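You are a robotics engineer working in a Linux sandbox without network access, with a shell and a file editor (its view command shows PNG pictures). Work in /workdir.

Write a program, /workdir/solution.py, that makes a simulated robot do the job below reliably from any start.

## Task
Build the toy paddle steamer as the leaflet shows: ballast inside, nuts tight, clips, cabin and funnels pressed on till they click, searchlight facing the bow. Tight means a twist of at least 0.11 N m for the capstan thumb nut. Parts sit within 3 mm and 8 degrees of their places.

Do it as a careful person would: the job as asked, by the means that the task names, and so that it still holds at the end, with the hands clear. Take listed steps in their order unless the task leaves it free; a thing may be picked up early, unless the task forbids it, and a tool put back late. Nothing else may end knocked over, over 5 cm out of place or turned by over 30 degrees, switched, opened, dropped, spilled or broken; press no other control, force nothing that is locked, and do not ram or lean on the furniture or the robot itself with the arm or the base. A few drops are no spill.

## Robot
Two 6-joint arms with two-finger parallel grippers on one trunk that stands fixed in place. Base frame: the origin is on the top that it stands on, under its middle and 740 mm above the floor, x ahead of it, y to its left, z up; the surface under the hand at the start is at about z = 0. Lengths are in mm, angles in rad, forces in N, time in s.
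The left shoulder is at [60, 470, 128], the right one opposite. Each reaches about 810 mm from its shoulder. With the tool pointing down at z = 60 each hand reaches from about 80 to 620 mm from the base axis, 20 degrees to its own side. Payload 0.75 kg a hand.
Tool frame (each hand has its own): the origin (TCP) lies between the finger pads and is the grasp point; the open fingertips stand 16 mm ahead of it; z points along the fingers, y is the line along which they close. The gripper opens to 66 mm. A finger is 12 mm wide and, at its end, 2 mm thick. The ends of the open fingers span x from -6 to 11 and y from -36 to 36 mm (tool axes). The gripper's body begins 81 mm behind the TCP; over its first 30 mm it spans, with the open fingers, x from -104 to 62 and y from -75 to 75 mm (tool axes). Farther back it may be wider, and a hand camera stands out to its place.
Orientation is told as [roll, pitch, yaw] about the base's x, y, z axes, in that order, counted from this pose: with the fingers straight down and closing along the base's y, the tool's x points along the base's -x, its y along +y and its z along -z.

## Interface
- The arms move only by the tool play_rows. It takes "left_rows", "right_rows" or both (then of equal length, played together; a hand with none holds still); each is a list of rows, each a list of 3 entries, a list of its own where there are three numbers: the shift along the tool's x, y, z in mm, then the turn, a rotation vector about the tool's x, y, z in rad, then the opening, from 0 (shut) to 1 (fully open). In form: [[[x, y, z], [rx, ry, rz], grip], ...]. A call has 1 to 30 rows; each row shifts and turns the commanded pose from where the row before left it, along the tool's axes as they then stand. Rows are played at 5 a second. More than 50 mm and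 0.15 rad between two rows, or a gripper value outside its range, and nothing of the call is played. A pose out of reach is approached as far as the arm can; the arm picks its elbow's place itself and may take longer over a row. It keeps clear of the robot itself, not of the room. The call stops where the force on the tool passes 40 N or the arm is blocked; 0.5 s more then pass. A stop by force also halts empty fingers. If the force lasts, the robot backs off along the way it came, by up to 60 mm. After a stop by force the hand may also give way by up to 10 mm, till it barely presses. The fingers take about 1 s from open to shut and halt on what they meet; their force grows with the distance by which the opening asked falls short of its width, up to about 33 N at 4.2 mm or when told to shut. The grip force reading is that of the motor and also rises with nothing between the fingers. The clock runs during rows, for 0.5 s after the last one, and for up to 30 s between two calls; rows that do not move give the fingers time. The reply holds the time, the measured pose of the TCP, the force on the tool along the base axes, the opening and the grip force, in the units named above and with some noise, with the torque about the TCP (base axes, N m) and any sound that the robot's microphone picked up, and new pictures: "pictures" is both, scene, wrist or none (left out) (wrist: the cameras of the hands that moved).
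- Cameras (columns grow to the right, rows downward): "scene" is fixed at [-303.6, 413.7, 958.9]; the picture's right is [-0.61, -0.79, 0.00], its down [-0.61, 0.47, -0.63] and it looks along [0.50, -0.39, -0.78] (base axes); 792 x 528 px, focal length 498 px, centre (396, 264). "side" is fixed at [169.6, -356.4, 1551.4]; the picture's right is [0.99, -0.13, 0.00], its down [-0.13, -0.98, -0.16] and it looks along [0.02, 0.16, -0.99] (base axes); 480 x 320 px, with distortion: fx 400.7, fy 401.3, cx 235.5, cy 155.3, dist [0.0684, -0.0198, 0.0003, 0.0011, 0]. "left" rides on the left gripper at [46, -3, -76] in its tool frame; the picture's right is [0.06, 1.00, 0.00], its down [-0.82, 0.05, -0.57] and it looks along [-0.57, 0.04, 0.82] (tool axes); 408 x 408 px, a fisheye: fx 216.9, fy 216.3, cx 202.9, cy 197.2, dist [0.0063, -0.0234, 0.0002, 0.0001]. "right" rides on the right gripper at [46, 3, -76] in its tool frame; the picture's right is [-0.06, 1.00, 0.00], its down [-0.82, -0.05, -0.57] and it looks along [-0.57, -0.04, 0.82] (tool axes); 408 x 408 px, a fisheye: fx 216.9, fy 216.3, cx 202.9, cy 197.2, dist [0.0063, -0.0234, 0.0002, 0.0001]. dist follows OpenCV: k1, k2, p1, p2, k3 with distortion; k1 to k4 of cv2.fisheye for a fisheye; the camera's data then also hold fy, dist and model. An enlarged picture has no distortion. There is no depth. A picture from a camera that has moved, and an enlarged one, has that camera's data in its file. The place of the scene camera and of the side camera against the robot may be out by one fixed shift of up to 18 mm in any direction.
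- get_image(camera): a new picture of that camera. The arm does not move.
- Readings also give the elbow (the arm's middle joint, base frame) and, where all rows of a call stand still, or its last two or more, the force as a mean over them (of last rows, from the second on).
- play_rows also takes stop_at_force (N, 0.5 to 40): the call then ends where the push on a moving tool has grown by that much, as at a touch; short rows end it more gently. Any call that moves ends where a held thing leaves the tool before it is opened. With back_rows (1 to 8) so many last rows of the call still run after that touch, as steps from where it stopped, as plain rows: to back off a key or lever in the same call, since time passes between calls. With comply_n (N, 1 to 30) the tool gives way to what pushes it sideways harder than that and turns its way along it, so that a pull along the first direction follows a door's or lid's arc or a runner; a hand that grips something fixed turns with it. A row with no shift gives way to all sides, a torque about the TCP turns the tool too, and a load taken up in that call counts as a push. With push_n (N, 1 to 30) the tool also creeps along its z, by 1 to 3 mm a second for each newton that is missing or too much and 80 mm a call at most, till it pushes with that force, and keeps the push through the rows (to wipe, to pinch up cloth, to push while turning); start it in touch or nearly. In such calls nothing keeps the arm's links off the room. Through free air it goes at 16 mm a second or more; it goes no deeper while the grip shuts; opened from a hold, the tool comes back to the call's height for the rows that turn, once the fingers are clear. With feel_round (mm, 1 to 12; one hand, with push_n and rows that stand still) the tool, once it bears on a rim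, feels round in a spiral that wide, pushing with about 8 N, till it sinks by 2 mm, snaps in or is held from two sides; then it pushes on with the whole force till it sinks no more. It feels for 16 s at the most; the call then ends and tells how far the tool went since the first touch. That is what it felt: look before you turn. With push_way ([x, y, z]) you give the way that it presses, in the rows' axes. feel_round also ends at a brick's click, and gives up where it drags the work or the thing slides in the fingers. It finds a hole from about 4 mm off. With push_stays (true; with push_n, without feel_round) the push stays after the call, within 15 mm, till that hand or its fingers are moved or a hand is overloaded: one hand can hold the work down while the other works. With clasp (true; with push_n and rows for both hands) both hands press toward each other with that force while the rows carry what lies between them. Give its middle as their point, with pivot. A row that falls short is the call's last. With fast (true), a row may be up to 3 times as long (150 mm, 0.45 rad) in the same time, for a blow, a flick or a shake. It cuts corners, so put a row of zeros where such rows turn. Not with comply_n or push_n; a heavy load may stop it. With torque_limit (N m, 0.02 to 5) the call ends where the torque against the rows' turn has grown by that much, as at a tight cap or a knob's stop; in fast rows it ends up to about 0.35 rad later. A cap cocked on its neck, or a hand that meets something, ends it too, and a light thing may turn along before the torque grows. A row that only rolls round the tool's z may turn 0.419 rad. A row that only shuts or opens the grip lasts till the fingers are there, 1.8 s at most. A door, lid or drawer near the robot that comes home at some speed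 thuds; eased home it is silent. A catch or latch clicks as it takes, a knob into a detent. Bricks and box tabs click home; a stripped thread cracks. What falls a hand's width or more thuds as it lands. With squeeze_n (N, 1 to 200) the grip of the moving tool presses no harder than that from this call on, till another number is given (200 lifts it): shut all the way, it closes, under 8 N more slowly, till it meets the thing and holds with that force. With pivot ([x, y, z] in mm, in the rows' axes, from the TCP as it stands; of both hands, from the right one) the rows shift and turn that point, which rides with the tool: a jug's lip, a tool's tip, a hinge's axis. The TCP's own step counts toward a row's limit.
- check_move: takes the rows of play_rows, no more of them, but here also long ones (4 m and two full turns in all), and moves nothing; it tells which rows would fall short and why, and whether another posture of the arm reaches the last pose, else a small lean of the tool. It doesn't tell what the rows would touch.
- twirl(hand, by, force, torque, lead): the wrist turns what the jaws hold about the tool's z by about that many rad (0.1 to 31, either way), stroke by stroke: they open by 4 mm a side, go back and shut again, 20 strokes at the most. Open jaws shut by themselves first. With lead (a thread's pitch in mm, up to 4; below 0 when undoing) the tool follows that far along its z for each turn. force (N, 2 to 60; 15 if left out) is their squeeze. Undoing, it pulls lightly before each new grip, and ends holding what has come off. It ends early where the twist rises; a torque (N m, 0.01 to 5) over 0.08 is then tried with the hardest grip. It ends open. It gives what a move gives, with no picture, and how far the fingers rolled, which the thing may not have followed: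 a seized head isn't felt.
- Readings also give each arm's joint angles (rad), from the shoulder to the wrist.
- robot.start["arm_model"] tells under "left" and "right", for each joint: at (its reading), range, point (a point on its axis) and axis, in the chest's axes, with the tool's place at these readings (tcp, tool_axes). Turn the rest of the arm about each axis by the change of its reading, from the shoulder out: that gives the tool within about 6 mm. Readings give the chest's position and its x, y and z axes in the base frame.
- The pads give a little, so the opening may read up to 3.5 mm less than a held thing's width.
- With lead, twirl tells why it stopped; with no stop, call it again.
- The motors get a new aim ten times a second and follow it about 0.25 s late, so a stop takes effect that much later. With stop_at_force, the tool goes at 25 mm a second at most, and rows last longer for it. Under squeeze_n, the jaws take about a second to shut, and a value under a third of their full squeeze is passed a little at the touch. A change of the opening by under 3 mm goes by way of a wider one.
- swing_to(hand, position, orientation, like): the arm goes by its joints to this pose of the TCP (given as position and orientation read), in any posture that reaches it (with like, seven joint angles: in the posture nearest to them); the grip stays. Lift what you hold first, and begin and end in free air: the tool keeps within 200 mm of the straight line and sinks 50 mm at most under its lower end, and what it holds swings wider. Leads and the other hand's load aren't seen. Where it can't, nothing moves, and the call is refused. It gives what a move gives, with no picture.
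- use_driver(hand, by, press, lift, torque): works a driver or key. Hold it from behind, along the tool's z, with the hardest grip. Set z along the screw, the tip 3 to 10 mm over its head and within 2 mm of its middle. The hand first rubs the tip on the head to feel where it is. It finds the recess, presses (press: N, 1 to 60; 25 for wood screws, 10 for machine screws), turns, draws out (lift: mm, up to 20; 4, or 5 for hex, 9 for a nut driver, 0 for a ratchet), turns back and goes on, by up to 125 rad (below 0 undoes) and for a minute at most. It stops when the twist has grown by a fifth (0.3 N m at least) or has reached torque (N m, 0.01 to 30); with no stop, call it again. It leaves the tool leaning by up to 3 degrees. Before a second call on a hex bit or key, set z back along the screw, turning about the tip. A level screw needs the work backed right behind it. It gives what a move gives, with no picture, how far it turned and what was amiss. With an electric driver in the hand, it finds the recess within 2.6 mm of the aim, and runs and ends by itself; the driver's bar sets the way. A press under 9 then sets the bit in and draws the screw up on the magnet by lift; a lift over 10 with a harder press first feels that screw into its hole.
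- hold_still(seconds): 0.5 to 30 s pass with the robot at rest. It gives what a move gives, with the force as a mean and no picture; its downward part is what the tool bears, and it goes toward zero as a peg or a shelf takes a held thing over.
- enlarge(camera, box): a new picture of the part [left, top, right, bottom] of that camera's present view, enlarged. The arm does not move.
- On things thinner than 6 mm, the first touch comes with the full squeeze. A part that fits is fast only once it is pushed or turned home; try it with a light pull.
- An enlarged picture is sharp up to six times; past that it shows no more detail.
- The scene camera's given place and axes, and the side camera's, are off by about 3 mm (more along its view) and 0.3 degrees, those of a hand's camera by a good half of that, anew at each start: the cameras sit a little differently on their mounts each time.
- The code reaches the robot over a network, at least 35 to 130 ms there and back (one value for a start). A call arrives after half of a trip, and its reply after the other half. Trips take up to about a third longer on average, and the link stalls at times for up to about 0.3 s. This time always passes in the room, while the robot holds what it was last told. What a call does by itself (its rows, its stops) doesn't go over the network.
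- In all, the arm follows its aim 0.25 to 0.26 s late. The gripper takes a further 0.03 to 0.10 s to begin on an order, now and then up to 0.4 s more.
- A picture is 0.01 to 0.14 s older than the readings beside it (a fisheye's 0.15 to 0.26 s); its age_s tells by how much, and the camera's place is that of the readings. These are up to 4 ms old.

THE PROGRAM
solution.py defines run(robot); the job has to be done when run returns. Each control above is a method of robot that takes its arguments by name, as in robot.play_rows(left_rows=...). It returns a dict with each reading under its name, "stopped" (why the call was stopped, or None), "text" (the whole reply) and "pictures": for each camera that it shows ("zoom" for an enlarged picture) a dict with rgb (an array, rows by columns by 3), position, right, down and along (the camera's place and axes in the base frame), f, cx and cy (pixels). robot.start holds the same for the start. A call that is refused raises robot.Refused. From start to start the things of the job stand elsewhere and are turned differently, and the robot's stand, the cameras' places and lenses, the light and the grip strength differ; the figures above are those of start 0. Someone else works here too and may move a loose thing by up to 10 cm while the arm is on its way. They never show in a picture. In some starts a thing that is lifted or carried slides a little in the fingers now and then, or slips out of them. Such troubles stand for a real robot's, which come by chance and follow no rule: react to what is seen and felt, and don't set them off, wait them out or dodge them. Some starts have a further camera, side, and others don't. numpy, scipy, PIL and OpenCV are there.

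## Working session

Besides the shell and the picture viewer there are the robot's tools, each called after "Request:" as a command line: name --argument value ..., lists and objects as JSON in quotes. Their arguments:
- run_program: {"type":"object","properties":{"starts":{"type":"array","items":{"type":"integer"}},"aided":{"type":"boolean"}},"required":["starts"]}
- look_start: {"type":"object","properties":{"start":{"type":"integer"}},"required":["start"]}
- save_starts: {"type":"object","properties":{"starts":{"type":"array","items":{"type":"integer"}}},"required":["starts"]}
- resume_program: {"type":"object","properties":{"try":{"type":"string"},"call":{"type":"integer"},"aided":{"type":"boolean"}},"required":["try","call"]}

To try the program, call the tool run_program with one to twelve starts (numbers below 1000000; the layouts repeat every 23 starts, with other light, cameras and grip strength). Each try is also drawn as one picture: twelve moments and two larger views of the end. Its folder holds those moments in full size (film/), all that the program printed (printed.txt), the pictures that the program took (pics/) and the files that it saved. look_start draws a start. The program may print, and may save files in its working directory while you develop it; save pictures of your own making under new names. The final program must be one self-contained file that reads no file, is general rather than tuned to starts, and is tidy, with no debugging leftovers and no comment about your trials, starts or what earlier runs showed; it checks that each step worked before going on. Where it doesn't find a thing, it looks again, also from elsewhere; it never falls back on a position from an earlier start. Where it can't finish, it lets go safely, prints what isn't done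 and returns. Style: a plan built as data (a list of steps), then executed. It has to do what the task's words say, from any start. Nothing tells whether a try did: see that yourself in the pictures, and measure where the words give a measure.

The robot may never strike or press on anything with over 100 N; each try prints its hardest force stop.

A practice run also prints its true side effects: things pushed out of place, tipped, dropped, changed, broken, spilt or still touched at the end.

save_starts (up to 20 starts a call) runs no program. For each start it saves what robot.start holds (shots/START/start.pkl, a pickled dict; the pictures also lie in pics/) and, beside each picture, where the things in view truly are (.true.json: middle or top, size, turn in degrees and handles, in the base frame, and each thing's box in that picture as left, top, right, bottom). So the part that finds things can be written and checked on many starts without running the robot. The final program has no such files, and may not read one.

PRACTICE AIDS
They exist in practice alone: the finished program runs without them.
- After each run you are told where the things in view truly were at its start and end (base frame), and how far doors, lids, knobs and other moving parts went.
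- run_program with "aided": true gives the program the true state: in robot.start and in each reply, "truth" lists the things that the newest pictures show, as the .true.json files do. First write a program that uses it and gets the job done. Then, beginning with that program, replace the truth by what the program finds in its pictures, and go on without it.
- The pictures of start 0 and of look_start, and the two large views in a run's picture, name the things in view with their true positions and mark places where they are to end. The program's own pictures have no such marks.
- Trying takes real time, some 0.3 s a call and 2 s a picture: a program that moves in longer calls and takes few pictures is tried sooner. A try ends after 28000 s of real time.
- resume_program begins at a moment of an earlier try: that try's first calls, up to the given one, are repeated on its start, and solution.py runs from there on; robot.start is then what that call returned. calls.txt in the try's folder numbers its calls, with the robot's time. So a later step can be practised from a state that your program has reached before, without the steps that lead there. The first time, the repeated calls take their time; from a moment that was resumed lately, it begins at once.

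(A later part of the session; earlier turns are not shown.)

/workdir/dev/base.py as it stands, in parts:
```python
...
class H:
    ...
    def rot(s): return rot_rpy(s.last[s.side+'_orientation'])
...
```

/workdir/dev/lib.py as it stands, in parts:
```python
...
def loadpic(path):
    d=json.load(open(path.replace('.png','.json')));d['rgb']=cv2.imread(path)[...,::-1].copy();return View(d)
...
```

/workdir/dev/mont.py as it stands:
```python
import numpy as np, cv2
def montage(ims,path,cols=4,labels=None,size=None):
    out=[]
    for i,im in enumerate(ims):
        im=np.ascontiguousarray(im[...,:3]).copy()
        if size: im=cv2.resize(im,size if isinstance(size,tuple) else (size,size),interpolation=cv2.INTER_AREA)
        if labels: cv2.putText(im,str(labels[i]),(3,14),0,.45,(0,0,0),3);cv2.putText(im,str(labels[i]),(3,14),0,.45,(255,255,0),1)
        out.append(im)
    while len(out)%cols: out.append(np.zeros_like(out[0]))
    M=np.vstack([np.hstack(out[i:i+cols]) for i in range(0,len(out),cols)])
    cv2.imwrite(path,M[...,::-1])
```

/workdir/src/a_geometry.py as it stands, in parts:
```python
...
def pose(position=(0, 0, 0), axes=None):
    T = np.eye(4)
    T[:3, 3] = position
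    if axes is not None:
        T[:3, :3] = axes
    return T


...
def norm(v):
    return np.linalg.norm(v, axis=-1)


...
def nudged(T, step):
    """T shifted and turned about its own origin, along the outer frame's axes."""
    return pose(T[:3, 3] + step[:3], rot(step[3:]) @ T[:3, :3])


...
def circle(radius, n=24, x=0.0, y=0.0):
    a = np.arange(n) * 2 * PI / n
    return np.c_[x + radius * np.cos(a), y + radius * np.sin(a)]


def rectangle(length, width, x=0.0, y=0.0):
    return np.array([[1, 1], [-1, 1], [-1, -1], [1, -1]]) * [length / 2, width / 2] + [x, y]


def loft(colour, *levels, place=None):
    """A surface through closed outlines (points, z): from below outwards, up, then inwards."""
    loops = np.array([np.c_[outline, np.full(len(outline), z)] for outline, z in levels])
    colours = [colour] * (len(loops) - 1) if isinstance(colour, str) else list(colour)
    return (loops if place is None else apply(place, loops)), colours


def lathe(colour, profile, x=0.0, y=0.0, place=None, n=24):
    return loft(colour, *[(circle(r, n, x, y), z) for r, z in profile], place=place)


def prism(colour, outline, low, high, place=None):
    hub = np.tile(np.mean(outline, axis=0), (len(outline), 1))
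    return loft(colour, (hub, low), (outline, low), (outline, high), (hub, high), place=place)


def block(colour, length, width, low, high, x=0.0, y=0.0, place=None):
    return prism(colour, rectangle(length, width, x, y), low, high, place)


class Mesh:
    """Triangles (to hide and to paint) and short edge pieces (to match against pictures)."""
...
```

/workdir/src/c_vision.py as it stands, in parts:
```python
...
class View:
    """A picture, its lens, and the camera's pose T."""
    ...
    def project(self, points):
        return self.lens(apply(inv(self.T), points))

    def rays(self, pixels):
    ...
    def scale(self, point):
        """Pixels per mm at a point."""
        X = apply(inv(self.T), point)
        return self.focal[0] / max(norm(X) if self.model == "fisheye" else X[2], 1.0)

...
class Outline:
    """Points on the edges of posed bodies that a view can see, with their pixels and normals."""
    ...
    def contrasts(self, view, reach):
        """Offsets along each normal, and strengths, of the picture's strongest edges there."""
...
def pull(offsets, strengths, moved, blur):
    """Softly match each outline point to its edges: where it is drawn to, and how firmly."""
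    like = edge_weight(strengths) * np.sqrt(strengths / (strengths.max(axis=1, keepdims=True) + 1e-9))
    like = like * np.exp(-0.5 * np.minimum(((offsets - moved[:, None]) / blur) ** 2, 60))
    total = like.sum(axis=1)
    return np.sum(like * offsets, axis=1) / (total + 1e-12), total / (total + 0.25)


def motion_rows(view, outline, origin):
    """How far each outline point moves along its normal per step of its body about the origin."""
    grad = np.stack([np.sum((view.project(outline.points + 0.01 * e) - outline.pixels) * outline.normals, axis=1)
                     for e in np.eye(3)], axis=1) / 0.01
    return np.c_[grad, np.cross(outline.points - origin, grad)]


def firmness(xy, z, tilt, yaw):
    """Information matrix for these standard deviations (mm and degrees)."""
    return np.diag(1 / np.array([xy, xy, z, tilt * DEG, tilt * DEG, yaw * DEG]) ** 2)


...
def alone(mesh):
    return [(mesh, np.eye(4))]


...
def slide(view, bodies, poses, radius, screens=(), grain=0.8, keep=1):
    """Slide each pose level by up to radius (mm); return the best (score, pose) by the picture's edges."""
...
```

View /workdir/pics/a.png

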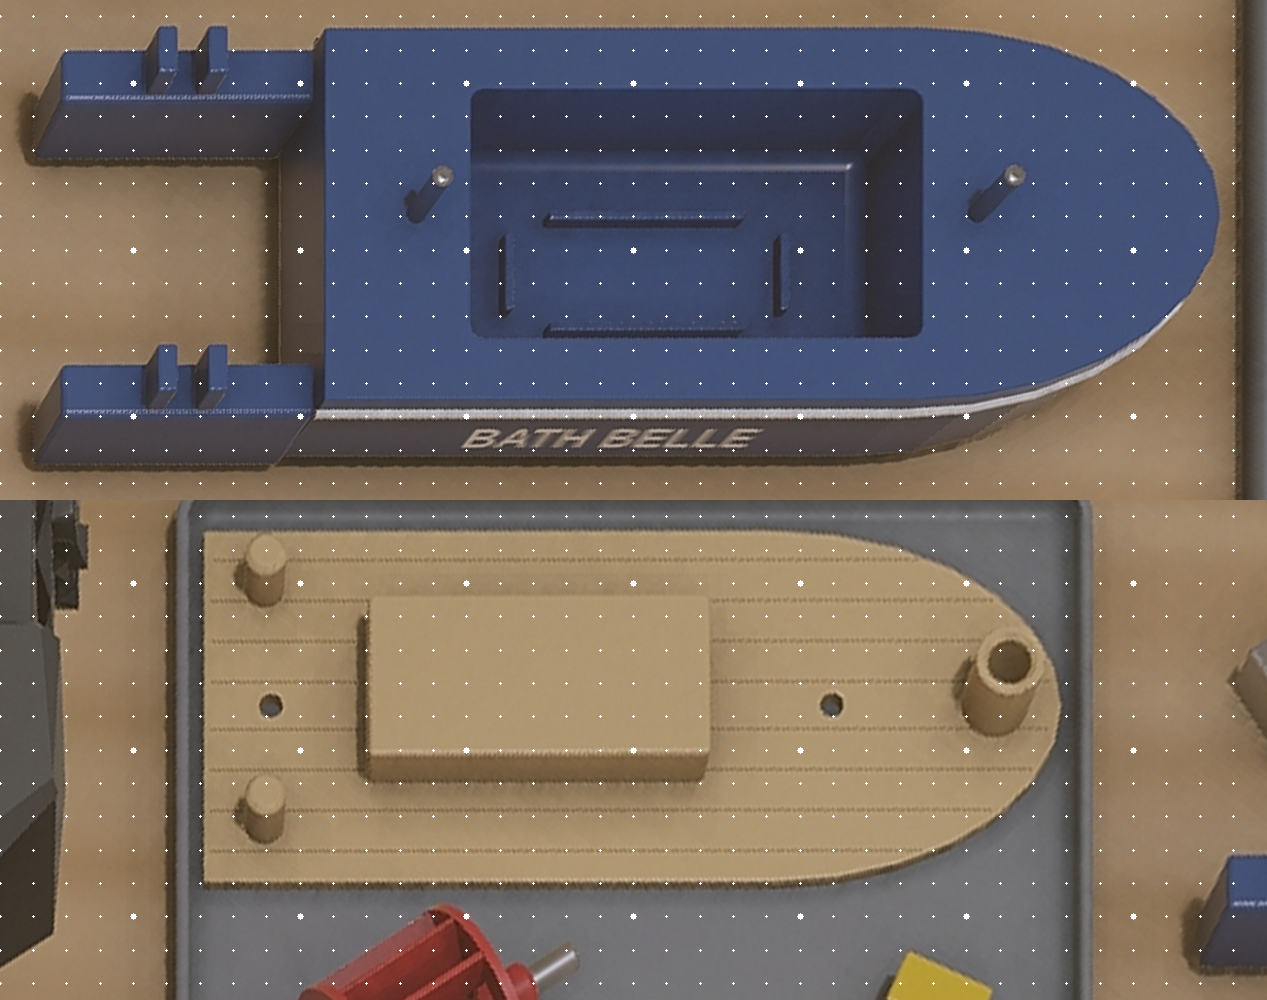

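```bash
cd /workdir; cat > dev/pm.py <<'EOF'
# parametric models (dev); P = default parameters
from types import SimpleNamespace as NS
def boat_outline(stern,shoulder,bow,half,n=10,e=1.):
    a=np.linspace(-PI/2,PI/2,2*n+1)
    return np.r_[np.c_[shoulder+(bow-shoulder)*np.abs(np.cos(a))**e,half*np.sin(a)],[[stern,half],[stern,-half]]]
def rounded(length,width,r,x=0.):
    a=np.array([0,30,60,90])*DEG
    return np.concatenate([c+r*np.c_[np.cos(a+k*PI/2),np.sin(a+k*PI/2)] for k,c in enumerate(rectangle(length-2*r,width-2*r,x))])
def peg(col,r,z0,z1,ch,x=0,y=0,n=24,place=None): return lathe(col,[(r,z0),(r,z1-ch),(r-ch,z1),(0,z1)],x,y,n=n,place=place)
def hull(p):
    top=boat_outline(p.stern,p.sh,p.bow,p.half,e=p.e);bot=boat_outline(p.stern,p.sh0,p.bow0,p.half0)
    well=rounded(p.wl,p.ww,4,p.wx)
    L=[loft('blue',(bot,0),(top,p.top-8),(top,p.top)),]
    L.append(loft('blue',(well,p.top),(well,p.floor)))
    side=rectangle(p.wl+8,p.half-p.ww/2-2.6,p.wx,(p.half+p.ww/2)/2)
    for s in (-1,1):
        L.append(block('blue',p.stern-p.tail,p.aw,0,p.az,(p.stern+p.tail)/2,s*p.ay))
        for t in (-1,1): L.append(block('blue',p.ft,p.fw,p.az,p.fz,p.fx+t*p.fd,s*p.ay))
        L.append(block('blue',p.rl,p.rt,p.floor,p.rz,p.rx,s*p.ry))
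        L.append(block('blue',p.rt,p.rw,p.floor,p.rz,p.rx+s*p.rd,0))
    for x in (p.s1,p.s2): L.append(peg('steel',p.sr,p.top,p.sz,1,x,n=12))
    m=Mesh(*L)
    from scipy.spatial import Delaunay
    pts=np.r_[top,well,[[p.wx,p.half],[p.wx,-p.half]]];t=Delaunay(pts).simplices
    t=t[~np.all((t>=len(top))&(t<len(top)+len(well)),axis=1)]
    tri=np.concatenate([pts[t],np.full(t.shape+(1,),p.top)],axis=2)
    m.triangles=np.r_[m.triangles,tri];m.normals=np.r_[m.normals,np.tile(UP,(len(tri),1))]
    return m
def deck(p):
    o=boat_outline(p.stern,p.sh,p.bow,p.half,e=p.e)
    L=[prism('tan',o,0,p.t),block('tan',p.cl,p.cw,p.t,p.cz,p.cx)]
    for s in (-1,1): L.append(peg('tan',p.pr,p.t,p.pz,p.pc,p.px,s*p.py))
    for x in (p.h1,p.h2): L.append(lathe('black',[(p.hr,p.t+.01),(0,p.t+.01)],x))
    L.append(lathe('tan',[(p.mr,p.t),(p.mr,p.mz),(p.mi,p.mz),(p.mi,p.t)],p.mx))
    return Mesh(*L)
def cabin(p):
    L=[block('white',p.l,p.w,0,p.h),block('white',p.bl,p.bl,p.h,p.bz,p.bx)]
    for s in (-1,1):
        L.append(peg('white',p.pr,p.h,p.pz,p.pc,p.px,s*p.py))
        for k in range(6):
            L.append(loft('glass',(rectangle(p.gl,p.gh,p.gx+(k-2.5)*p.gd,0),0),(rectangle(0,0,p.gx+(k-2.5)*p.gd,0),0),place=pose((0,s*(p.w/2+.02),p.gz),rot([-s*PI/2,0,0]))))
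    return Mesh(*L)
def house(p):
    L=[loft('white',(rectangle(p.l,p.l),0),(rectangle(p.l,p.l),p.h),(rectangle(p.i,p.i),p.h),(rectangle(p.i,p.i),0))]
    return Mesh(*L)
def roof(p): return Mesh(block('red',p.pl,p.pl,0,p.z0),block('red',p.l,p.l,p.z0,p.z1),peg('red',p.r,p.z1,p.z2,p.c))
def crown(p):
    star=np.where(np.arange(32)%4==0,1,np.where(np.arange(32)%4==2,p.k2,p.k1))[:,None]
    return Mesh(loft('yellow',(circle(p.r,32),0),(circle(p.r,32),p.z1),(circle(p.R,32)*star,p.h),(circle(p.Ri,32)*star,p.h),(circle(p.ri,32),p.z2),(circle(p.ri,32),0)))
def basket(p): return Mesh(lathe('green',[(p.r,0),(p.r,p.h),(p.i,p.h),(p.i,p.f),(p.hole,p.f),(p.hole,0)],n=32))
def mast(p): return Mesh(lathe('brown',[(p.r1,p.z0),(p.r1,p.z1-p.c),(p.r1-p.c,p.z1),(p.r2,p.z1),(p.r2,p.z2-p.c),(p.r2-p.c,p.z2),(p.r3,p.z2),(p.r3,p.z3-p.c),(p.r3-p.c,p.z3),(0,p.z3)]),lathe('grey',[(p.sr,0),(p.sr,p.sz),(p.si,p.sz),(p.si,0)]))
def funnel(p): return Mesh(lathe(['black','red','black','black','black','black','black','black'],[(p.r,0),(p.r,p.b0),(p.r,p.b1),(p.r,p.z1-p.c),(p.r-p.c,p.z1),(p.r2,p.z1),(p.r2,p.z2-p.c2),(p.r2-p.c2,p.z2),(0,p.z2)]))
def ring(p):
    a=np.arange(13)*PI/6-PI/2
    return Mesh(lathe('orange',np.c_[p.R+p.r*np.cos(a),p.r+p.r*np.sin(a)],n=32))
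def pennant(p):
    flag=np.array([[-p.r+.2,p.f0],[-p.r+.2,p.f1],[-p.l,p.f2]])
    return Mesh(lathe('red',[(p.r,0),(p.r,p.h),(p.i,p.h),(p.i,0)]),prism('red',flag,-p.t,p.t,place=pose((0,0,0),rot([PI/2,0,0]))))
def clip(p): return Mesh(block('yellow',p.l,p.w,p.z,p.h),*[block('yellow',p.t,p.w,0,p.z,s*(p.l-p.t)/2) for s in (-1,1)])
def ballast(p): return Mesh(block('steel',p.l,p.w,0,p.h))
def light(p):
    lamp=lathe(['yellow']*6+['white'],[(0,p.x0),(p.r0,p.x0),(p.r1,p.x1),(p.r1,p.x2),(p.r2,p.x2),(p.r2,p.x3),(p.r3,p.x3),(0,p.x3)],place=pose((0,0,p.z),rot([0,PI/2,0])))
    return Mesh(lathe('yellow',[(p.r,0),(p.r,p.h),(p.rb,p.h),(p.rb,p.h2),(0,p.h2)]),lamp)
def nut(p): return Mesh(lathe('black',[(p.r0,0),(p.r0,p.z0),(p.r1,p.z1),(p.r1,p.z2),(p.r,p.z3),(p.r,p.z4),(p.r5,p.z5),(p.r5*.5,p.z6),(0,p.z7)]))
def wheel(p):
    Y=pose((0,0,29),rot([-PI/2,0,0]));L=[]
    for s in (-1,1):
        a,b=sorted([s*p.y0,s*p.y1])
        L.append(lathe('red',[(p.Ri,a),(p.R,a),(p.R,b),(p.Ri,b),(p.Ri,a)],place=Y,n=32))
    L.append(lathe('red',[(0,-p.yh),(p.rh,-p.yh),(p.rh,p.yh),(0,p.yh)],place=Y))
    L.append(lathe('steel',[(0,-p.ya),(p.ra,-p.ya),(p.ra,p.ya),(0,p.ya)],place=Y))
    m=Mesh(*L);d=Mesh(lathe('red',[(0,-p.y1+.7),(p.R-2,-p.y1+.7),(p.R-2,p.y1-.7),(0,p.y1-.7)],place=Y))
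    m.triangles=np.r_[m.triangles,d.triangles];m.normals=np.r_[m.normals,d.normals]
    return m
P=dict(
 hull=dict(stern=-95,sh=85,bow=170,half=55,e=1,sh0=80,bow0=158,half0=50,top=42,wl=134,ww=74,wx=15.5,floor=8,tail=-170,aw=14,az=32,ay=47,ft=5,fw=14,fz=43,fx=-136,fd=7.5,rl=58,rt=2.5,rz=11,rx=15.5,ry=17,rw=23,rd=41.5,s1=-68,s2=98.5,sr=3,sz=58),
 deck=dict(stern=-127,sh=45,bow=127,half=52,e=1,t=3,cl=101,cw=46,cz=13,cx=-27.5,pr=6,pz=14,pc=1,px=-109,py=36,h1=-107,h2=59.3,hr=3.6,mr=10,mi=6.5,mz=22,mx=107.5),
 cabin=dict(l=108,w=53,h=32,bl=30,bz=38,bx=-28,pr=6,pz=44,pc=1,px=38,py=15,gl=11,gh=11,gx=0,gd=16,gz=19),
 house=dict(l=36,h=28,i=31),
 roof=dict(pl=30,z0=6,l=44,z1=10,r=6.5,z2=21,c=1),
 crown=dict(r=10,z1=7,R=12.5,Ri=10.5,h=13,ri=6.8,z2=7,k1=.935,k2=.905),
 basket=dict(r=13,h=14,i=11,f=3,hole=4.7),
 mast=dict(z0=0,r1=6,z1=48,r2=4,z2=82,r3=2.7,z3=104,c=.7,sr=9.5,sz=14,si=7),
 funnel=dict(r=10,b0=48,b1=58,z1=70,c=.7,r2=6,z2=80,c2=1),
 ring=dict(R=10.2,r=3.8),
 pennant=dict(r=6,h=18,i=3.2,f0=3,f1=17,l=30,f2=10,t=.6),
 clip=dict(l=28,w=16,z=13,h=16,t=3.5),
 ballast=dict(l=80,w=30,h=16),
 light=dict(x0=-10,r0=5.5,r1=8.5,x1=-4,x2=7.5,r2=9.3,x3=10,r3=8,z=21.7,r=10,h=10,rb=9.5,h2=13),
 nut=dict(r0=11,z0=4,r1=8,z1=6,z2=14,r=12,z3=17,z4=23,r5=10,z5=25,z6=26.5,z7=27),
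 wheel=dict(y0=22,y1=25,Ri=23,R=29,yh=39,rh=7,ya=54,ra=4),
)
if os.path.exists('/workdir/dev/params.json'):
    for k,v in json.load(open('/workdir/dev/params.json')).items(): P[k].update(v)
def model(n,**k): return globals()[n](NS(**{**P[n],**k}))
def save(n):
    f='/workdir/dev/params.json';d=json.load(open(f)) if os.path.exists(f) else {};d[n]={k:round(float(v),3) for k,v in P[n].items()};json.dump(d,open(f,'w'))
def finger_screens(Ttool,w):
    return []
def bundle(n,groups,fixed=(),iters=(2.5,2,1.5,1.5,1,1,.7,.7,.6),sig=2.,verbose=True,count=700):
    """groups: dicts with views, T, belief, (prior), (screens)"""
    names=[k for k in P[n] if k not in fixed];p0=np.array([P[n][k] for k in names],float)
    for g in groups: g.setdefault('prior',g['T'].copy())
    K=len(names);N=K+6*len(groups)
    for width in iters:
        m=model(n);ms=[model(n,**{k:P[n][k]+1e-3}) for k in names];parts=[]
        for gi,g in enumerate(groups):
            for v in g['views']:
                o=Outline(v,[(m,g['T'])],g.get('screens',()),count)
                if len(o.points)<8: continue
                Jp=motion_rows(v,o,g['T'][:3,3]);src=m.source[o.piece];t=(m.begin[o.piece]+m.share[o.piece]*o.part)[:,None]
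                pt=lambda q:q.ends[0][src]*(1-t)+q.ends[1][src]*t
                J=np.zeros((len(src),N));J[:,K+6*gi:K+6*gi+6]=Jp
                for k,q in enumerate(ms): J[:,k]=np.sum(((pt(q)-pt(m))/1e-3)@g['T'][:3,:3].T*Jp[:,:3],1)
                sc=v.scale(o.points[np.argmin(norm(o.points-v.T[:3,3]))]);px=int(np.clip(np.ceil(width*sc),3,30))
                parts.append((J,*o.contrasts(v,px),px,np.hypot(.35,.15*sc),min(o.spacing/12,1),gi))
        B=np.zeros((N,N));B[:K,:K]=np.eye(K)/sig**2;away=np.zeros(N);away[:K]=p0-[P[n][k] for k in names]
        for gi,g in enumerate(groups): s=slice(K+6*gi,K+6*gi+6);B[s,s]=g['belief'];away[s]=gap(g['T'],g['prior'])
        step=np.zeros(N)
        for share in (.5,.4,.3,.25,.2):
            H=B.copy();gr=B@away
            for J,off,st,px,noise,worth,gi in parts:
                aim,w=pull(off,st,J@step,max(share*px,2*noise));groups[gi]['support']=w.mean()/.8;w=w*worth/noise**2
                H+=J.T@(J*w[:,None]);gr+=J.T@(w*aim)
            step=np.linalg.solve(H,gr)
        for k,d in zip(names,step): P[n][k]+=d
        for gi,g in enumerate(groups): g['T']=nudged(g['T'],step[K+6*gi:K+6*gi+6])
    sd=np.sqrt(np.diag(np.linalg.inv(H)))
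    if verbose: print(n,' '.join(f'{k}={P[n][k]:.2f}({s:.2f})' for k,s in zip(names,sd)),'| support',[round(g.get('support',0),2) for g in groups])
def loadlog(run):
    L=pickle.load(open(f'/workdir/runs/{run}/log.pkl','rb'));return [View(l[3]) for l in L],L
def start(n,views,T,radius=25,yaws=(0,),belief=None,screens=()):
    m=model(n);b=firmness(20,6,4,8) if belief is None else belief
    s,T1=slide(views[0],alone(m),[T@at(yaw=y*DEG) for y in yaws],radius,screens,grain=1.2)[0]
    f=Fit(views,alone(m),T1,b,reach=(5,4,3,2,1.5),screens=screens)
    return dict(views=views,T=f.T,belief=b,prior=T1,screens=screens)
def show(n,groups,path='pics/a.png',cols=4,size=400,crop=True):
    m=model(n) if isinstance(n,str) else None;ims=[]
    for g in groups:
        mm=m or model(g['n'])
        for v in g['views']:
            o=Outline(v,[(mm,g['T'])]).pixels
            if len(o)<8: continue
            c=(o.min(0)+o.max(0))/2;h=(o.max(0)-o.min(0)).max()/2+12;k=size/2/h
            im=cv2.warpAffine(np.ascontiguousarray(v.rgb),np.array([[k,0,size/2-k*c[0]],[0,k,size/2-k*c[1]]]),(size,size),flags=cv2.INTER_CUBIC)
            for u,w in np.round((Outline(v,[(mm,g['T'])],g.get('screens',()),900).pixels-c)*k+size/2).astype(int):
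                if 0<=u<size and 0<=w<size: im[w,u]=(0,255,0) if 'basket' not in (n,g.get('n')) else (255,0,255)
            ims.append(im)
    montage(ims,path,cols)
EOF
cat > dev/fit1.py <<'EOF'
exec(open('dev/lib.py').read());exec(open('dev/pm.py').read())
A,LA=loadlog('004_start0');B,LB=loadlog('005_start0');C,LC=loadlog('005_start23')
sc=lambda i:loadpic(f'runs/002_start0/pics/00{i}_zoom.png')
T=at(275,-75,0,-PI/2);ys=range(-6,7,2)
G=[start('hull',[sc(6)],T,belief=firmness(20,20,.3,2))]+[start('hull',[V[i] for i in I],T,yaws=ys) for V,I in [(A,(20,21)),(A,(22,)),(A,(26,27)),(A,(28,29,30,31)),(B,(25,26))]]
bundle('hull',G,fixed=('bow','tail','sz'));bundle('hull',G,fixed=('bow','tail','sz'))
for g in G: print(gap(T,g['T'])*[1,1,1,57.3,57.3,57.3])
show('hull',G,cols=4,size=440)
EOF
python3 dev/fit1.py
```

```text
hull stern=-96.27(0.10) sh=83.73(1.19) half=57.70(0.12) e=1.25(0.03) sh0=79.77(0.72) bow0=162.16(0.25) half0=52.85(0.09) top=39.06(0.15) wl=133.97(0.22) ww=73.88(0.15) wx=14.82(0.16) floor=10.05(0.56) aw=15.30(0.04) az=28.78(0.11) ay=46.98(0.05) ft=5.31(0.05) fw=13.48(0.06) fz=40.19(0.13) fx=-135.74(0.07) fd=7.40(0.02) rl=58.00(2.00) rt=2.50(2.00) rz=11.00(2.00) rx=15.50(2.00) ry=17.00(2.00) rw=23.00(2.00) rd=41.50(2.00) s1=-68.77(0.13) s2=97.45(0.19) sr=2.77(0.04) | support [np.float64(0.88), np.float64(0.89), np.float64(0.82), np.float64(0.54), np.float64(0.88), np.float64(0.65)]
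hull stern=-95.71(0.11) sh=83.08(1.24) half=57.67(0.12) e=1.22(0.03) sh0=79.76(0.73) bow0=162.40(0.25) half0=53.17(0.09) top=38.27(0.15) wl=134.09(0.22) ww=74.59(0.15) wx=15.12(0.16) floor=9.78(0.53) aw=15.36(0.04) az=28.65(0.11) ay=47.15(0.05) ft=5.34(0.05) fw=13.53(0.06) fz=40.08(0.13) fx=-135.66(0.07) fd=7.41(0.02) rl=58.00(2.00) rt=2.50(2.00) rz=11.00(2.00) rx=15.50(2.00) ry=17.00(2.00) rw=23.00(2.00) rd=41.50(2.00) s1=-68.45(0.14) s2=97.48(0.19) sr=2.69(0.04) | support [np.float64(0.87), np.float64(0.89), np.float64(0.83), np.float64(0.62), np.float64(0.88), np.float64(0.65)]
[ 3.98  2.16 14.41  0.29 -0.01  0.07]
[ 7.1   4.81 -0.58  0.88 -2.18 -0.81]
[ 6.08  6.07 -1.05  0.61 -1.97 -0.73]
[ 16.45  -0.88  11.85 -13.75  -7.66  -6.5 ]
[-0.49  9.06 -0.9   0.81 -1.87 -1.44]
[-1.   13.05  2.23  2.27 -5.7   0.7 ]
```

View /workdir/pics/a.png

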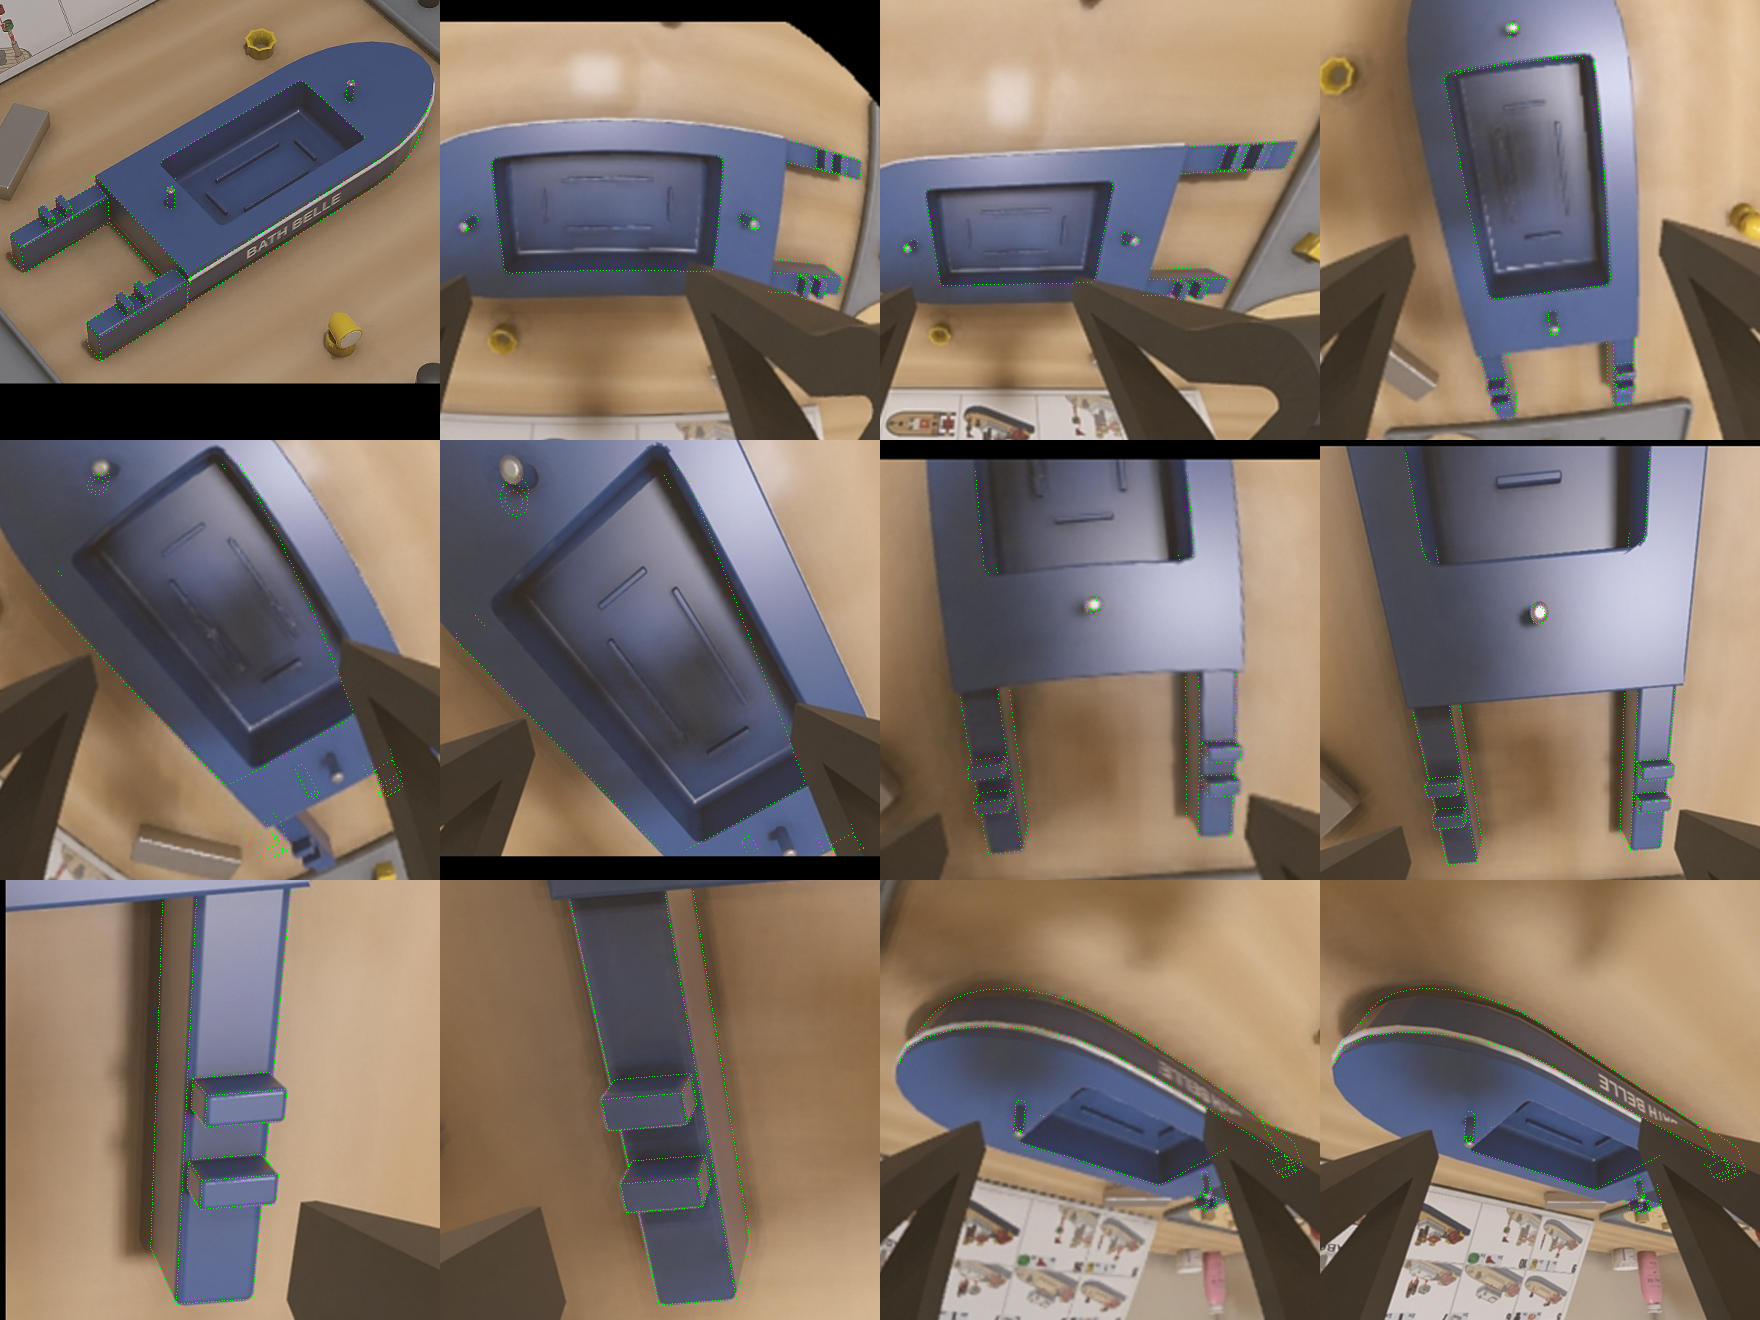

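```bash
cd /workdir; cat > dev/fit2.py <<'EOF'
exec(open('dev/lib.py').read());exec(open('dev/pm.py').read())
B,LB=loadlog('005_start0');A,LA=loadlog('004_start0')
def tool(r,s): return pose(r[s+'_position'],Rotation.from_euler('xyz',r[s+'_orientation']).as_matrix()@DOWNWARD)
ims=[]
for i in (45,47,49):
    v=B[i];r=LB[i][2];print(r['left_gripper_width']);C=inv(tool(r,'left'))@v.T
    im=np.clip(v.rgb[120:380,190:408]*2.,0,255).astype(np.uint8);im=cv2.resize(im,None,fx=2.6,fy=2.6,interpolation=cv2.INTER_CUBIC)
    v.T=C;h=r['left_gripper_width']/2
    for z in (16,0,-20,-40,-60):
        for x in (-12,-6,0,6,12):
            u=(v.project([x,h,z])+.5-[190,120])*2.6
            cv2.circle(im,tuple(int(a) for a in u),2,(255,0,0) if x==0 else (0,255,0) if x>0 else (0,0,255),-1)
    ims.append(im)
print(C)
montage(ims,'pics/a.png',3)
EOF
python3 dev/fit2.py
```

```text
65.9
39.7
10.2
[[  0.06  -0.82  -0.57  46.02]
 [  1.     0.05   0.03  -3.27]
 [ -0.    -0.57   0.82 -75.37]
 [  0.     0.     0.     1.  ]]
```

View /workdir/pics/a.png

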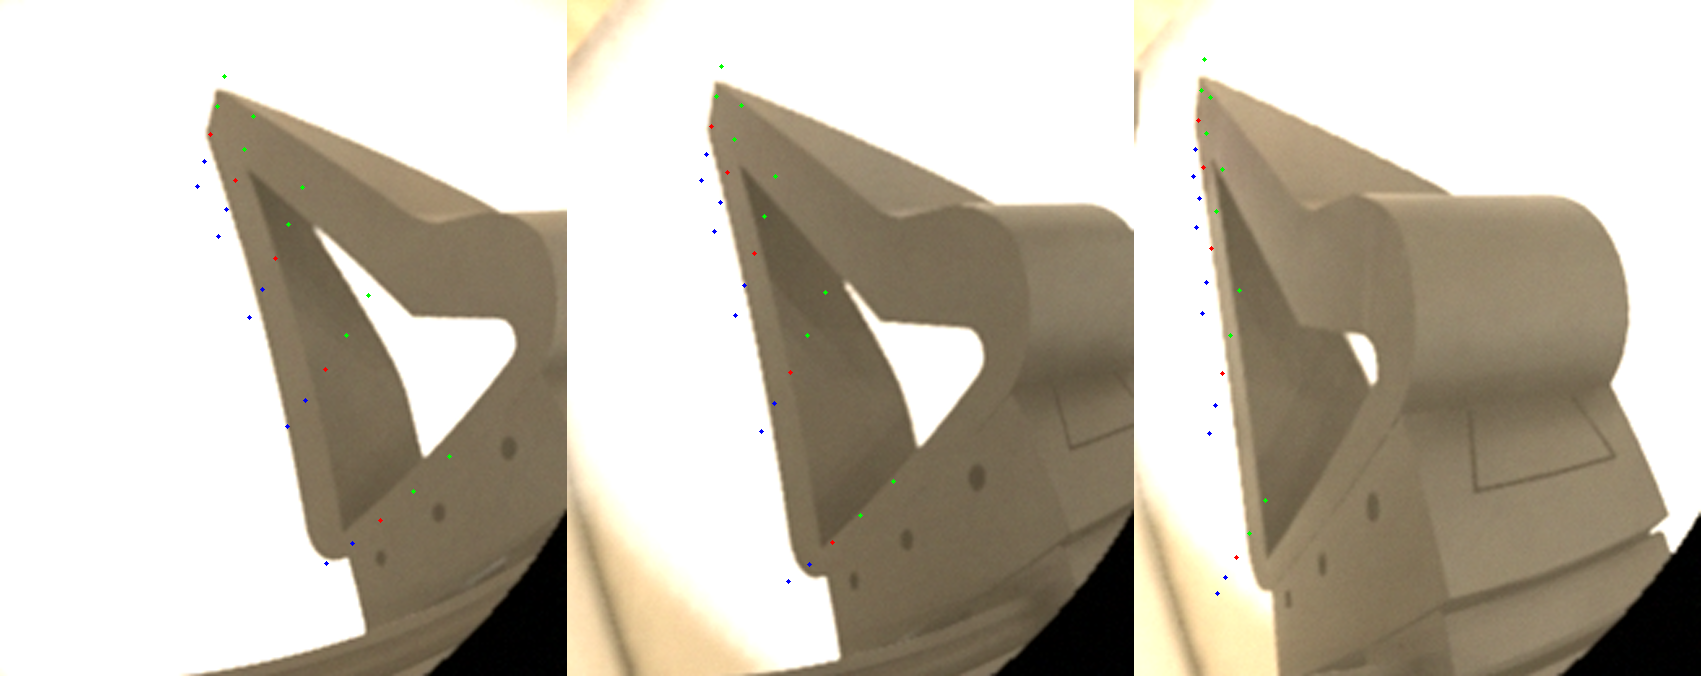

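```bash
cd /workdir; cat > dev/fit2.py <<'EOF'
exec(open('dev/lib.py').read());exec(open('dev/pm.py').read())
B,LB=loadlog('005_start0')
def tool(r,s): return pose(r[s+'_position'],Rotation.from_euler('xyz',r[s+'_orientation']).as_matrix()@DOWNWARD)
pts={'tipA':[(218,90),(716,82),(1200,77)],'tipB':[(207,134),(708,128),(1195,122)],'knee':[(425,222),(893,217),(1310,209)],'back':[(312,545),(796,565),(1255,580)],'hole':[(248,171),(741,166),(1211,157)],'hk':[(414,315),(881,320),(1300,324)],'bump':[(500,212),(965,205),(1355,195)],'outer':[None,(1090,205),(1555,197)],'low':[(366,632),(841,657),None]}
for n,q in pts.items():
    M=np.zeros((3,3));b=np.zeros(3)
    for k,i in enumerate((45,47,49)):
        if q[k] is None: continue
        v=View(LB[i][3]);r=LB[i][2];v.T=inv(tool(r,'left'))@v.T
        d=v.rays((np.array(q[k])-[567*k,0]+.5)/2.6+[190,120]-.5);o=v.T[:3,3]-[0,r['left_gripper_width']/2,0]
        Q=np.eye(3)-np.outer(d,d);M+=Q;b+=Q@o
    print(n,np.linalg.solve(M,b))
EOF
python3 dev/fit2.py
```

```text
tipA [ 8.76 -0.36 16.24]
tipB [-0.48 -0.45 16.35]
knee [ 19.62   5.29 -37.77]
back [-25.75   6.9  -53.95]
hole [ 2.99  0.98 -2.24]
hk [ 11.49   5.11 -43.15]
bump [ 27.1    4.94 -46.42]
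outer [ 26.7   23.57 -44.7 ]
low [-18.75   7.69 -69.51]
```

```bash
cd /workdir; python3 - <<'EOF'
s=open('dev/pm.py').read()
a=s.index('def hull(p):');b=s.index('def deck(p):')
s=s[:a]+'''def hull(p):
    top=boat_outline(p.stern,p.sh,p.bow,p.half,e=p.e);bot=boat_outline(p.stern,p.sh0,p.bow0,p.half0,e=p.e)
    k=np.r_[[0]*2,1,2,3,3,3,3,3,3,3,4,4,4,4,4,4,4,5,6,7,8,9,10,11,12,13,14,15]
    k=np.r_[12,13,14,[15]*8,[0]*7,1,2,3,4,5,6,7,8,9,10,11]
    j=np.r_[np.arange(21),[21]*4,[22]*4]
    top=top[j];bot=bot[j];well=rounded(p.wl,p.ww,4,p.wx)[k]
    L=[loft('blue',(bot,0),(top,p.top-p.band),(top,p.top),(well,p.top),(well,p.floor),(well*0,p.floor))]
    for s in (-1,1):
        L.append(block('blue',p.stern-p.tail,p.aw,0,p.az,(p.stern+p.tail)/2,s*p.ay))
        for t in (-1,1): L.append(block('blue',p.ft,p.fw,p.az,p.fz,p.fx+t*p.fd,s*p.ay))
        L.append(block('blue',p.rl,p.rt,p.floor,p.rz,p.rx,s*p.ry))
        L.append(block('blue',p.rt,p.rw,p.floor,p.rz,p.rx+s*p.rd,0))
    for x in (p.s1,p.s2): L.append(peg('steel',p.sr,p.top,p.sz,1,x,n=12))
    return Mesh(*L)
'''+s[b:]
s=s.replace("hull=dict(stern=-95,","hull=dict(band=8,stern=-95,").replace("top=42,","top=40,").replace("az=32,","az=30,").replace("fz=43","fz=41").replace("sz=58","sz=57")
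s=s.replace('''def finger_screens(Ttool,w):
    return []''','''def span(x0,x1,y0,y1): return rectangle(x1-x0,y1-y0,(x0+x1)/2,(y0+y1)/2)
def finger(s):
    lv=[(span(0,0,s*9,s*9),-80),*[(span(x0,x1,*sorted([s*y0,s*y1])),z) for x0,x1,y0,y1,z in [(-32,26,3,34,-80),(-29,30,3,26,-50),(-24,28,3,25,-40),(-22,21.5,2,23,-37),(-2,10.3,-1,2.5,17)]],(span(4,4,0,0),17)]
    return Mesh(loft('dark',*lv))
FING=[finger(1),finger(-1)]
def tool(r,s): return pose(r[s+'_position'],Rotation.from_euler('xyz',r[s+'_orientation']).as_matrix()@DOWNWARD)
def finger_screens(Ttool,w): return [(FING[0],Ttool@at(y=w/2)),(FING[1],Ttool@at(y=-w/2))]
def grp(n,V,L,I,T,**k):
    i=I[0]
    while L[i][2] is None: i-=1
    r,s=L[i][2],L[i][1]
    return start(n,[V[i] for i in I],T,screens=finger_screens(tool(r,s),r[s+'_gripper_width']),**k)''')
s=s.replace("[round(g.get('support',0),2)","[round(float(g.get('support',0)),2)")
open('dev/pm.py','w').write(s)
EOF
cat > dev/fit1.py <<'EOF'
exec(open('dev/lib.py').read());exec(open('dev/pm.py').read())
A,LA=loadlog('004_start0');B,LB=loadlog('005_start0');C,LC=loadlog('005_start23')
sc=lambda i:loadpic(f'runs/002_start0/pics/00{i}_zoom.png')
T=at(275,-75,0,-PI/2);ys=range(-6,7,2)
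G=[start('hull',[sc(6)],T,belief=firmness(20,20,.3,2))]+[grp('hull',V,L,I,T@at(yaw=-.01),yaws=ys,radius=18) for V,L,I in [(A,LA,(20,21)),(A,LA,(22,)),(A,LA,(26,27)),(A,LA,(28,29,30,31)),(B,LB,(25,26,27)),(C,LC,(25,26,27))]]
for _ in range(2): bundle('hull',G,fixed=('bow','tail','band'),verbose=_)
for g in G: print(gap(T,g['T'])*[1,1,1,57.3,57.3,57.3])
save('hull')
G[1]['views']=G[1]['views'][:1];G[4]['views']=G[4]['views'][1:3];G[5]['views']=G[5]['views'][1:]
show('hull',G[:6],cols=3,size=440)
EOF
python3 dev/fit1.py
```

```text
hull stern=-95.18(0.07) sh=82.05(0.79) half=55.19(0.04) e=1.04(0.01) sh0=78.53(0.86) bow0=162.15(0.15) half0=52.70(0.09) top=34.22(0.12) wl=134.27(0.08) ww=74.42(0.06) wx=14.84(0.07) floor=0.20(0.13) aw=15.57(0.04) az=25.51(0.11) ay=47.11(0.03) ft=5.33(0.05) fw=13.51(0.06) fz=36.80(0.12) fx=-135.57(0.06) fd=7.42(0.02) rl=59.95(0.47) rt=0.19(0.05) rz=3.94(0.13) rx=15.20(0.07) ry=18.15(0.03) rw=24.63(0.47) rd=42.53(0.04) s1=-68.21(0.10) s2=98.26(0.08) sr=2.91(0.02) sz=52.52(0.14) | support [0.86, 0.75, 0.75, 0.77, 0.92, 0.97, 0.95]
[ 4.19  1.76 18.06 -0.07  0.16  0.01]
[ 6.79  4.61  3.31  0.59 -1.66 -0.76]
[ 5.07  5.8   2.87  0.47 -0.19 -0.75]
[ 3.02  5.61  2.78  0.64 -0.62 -0.34]
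[-0.58  8.99  2.8   0.53 -2.   -1.44]
[-7.5  11.99 11.54  1.74 -0.29 -0.15]
[-7.87 11.09 11.05  1.83 -0.12 -1.16]
```

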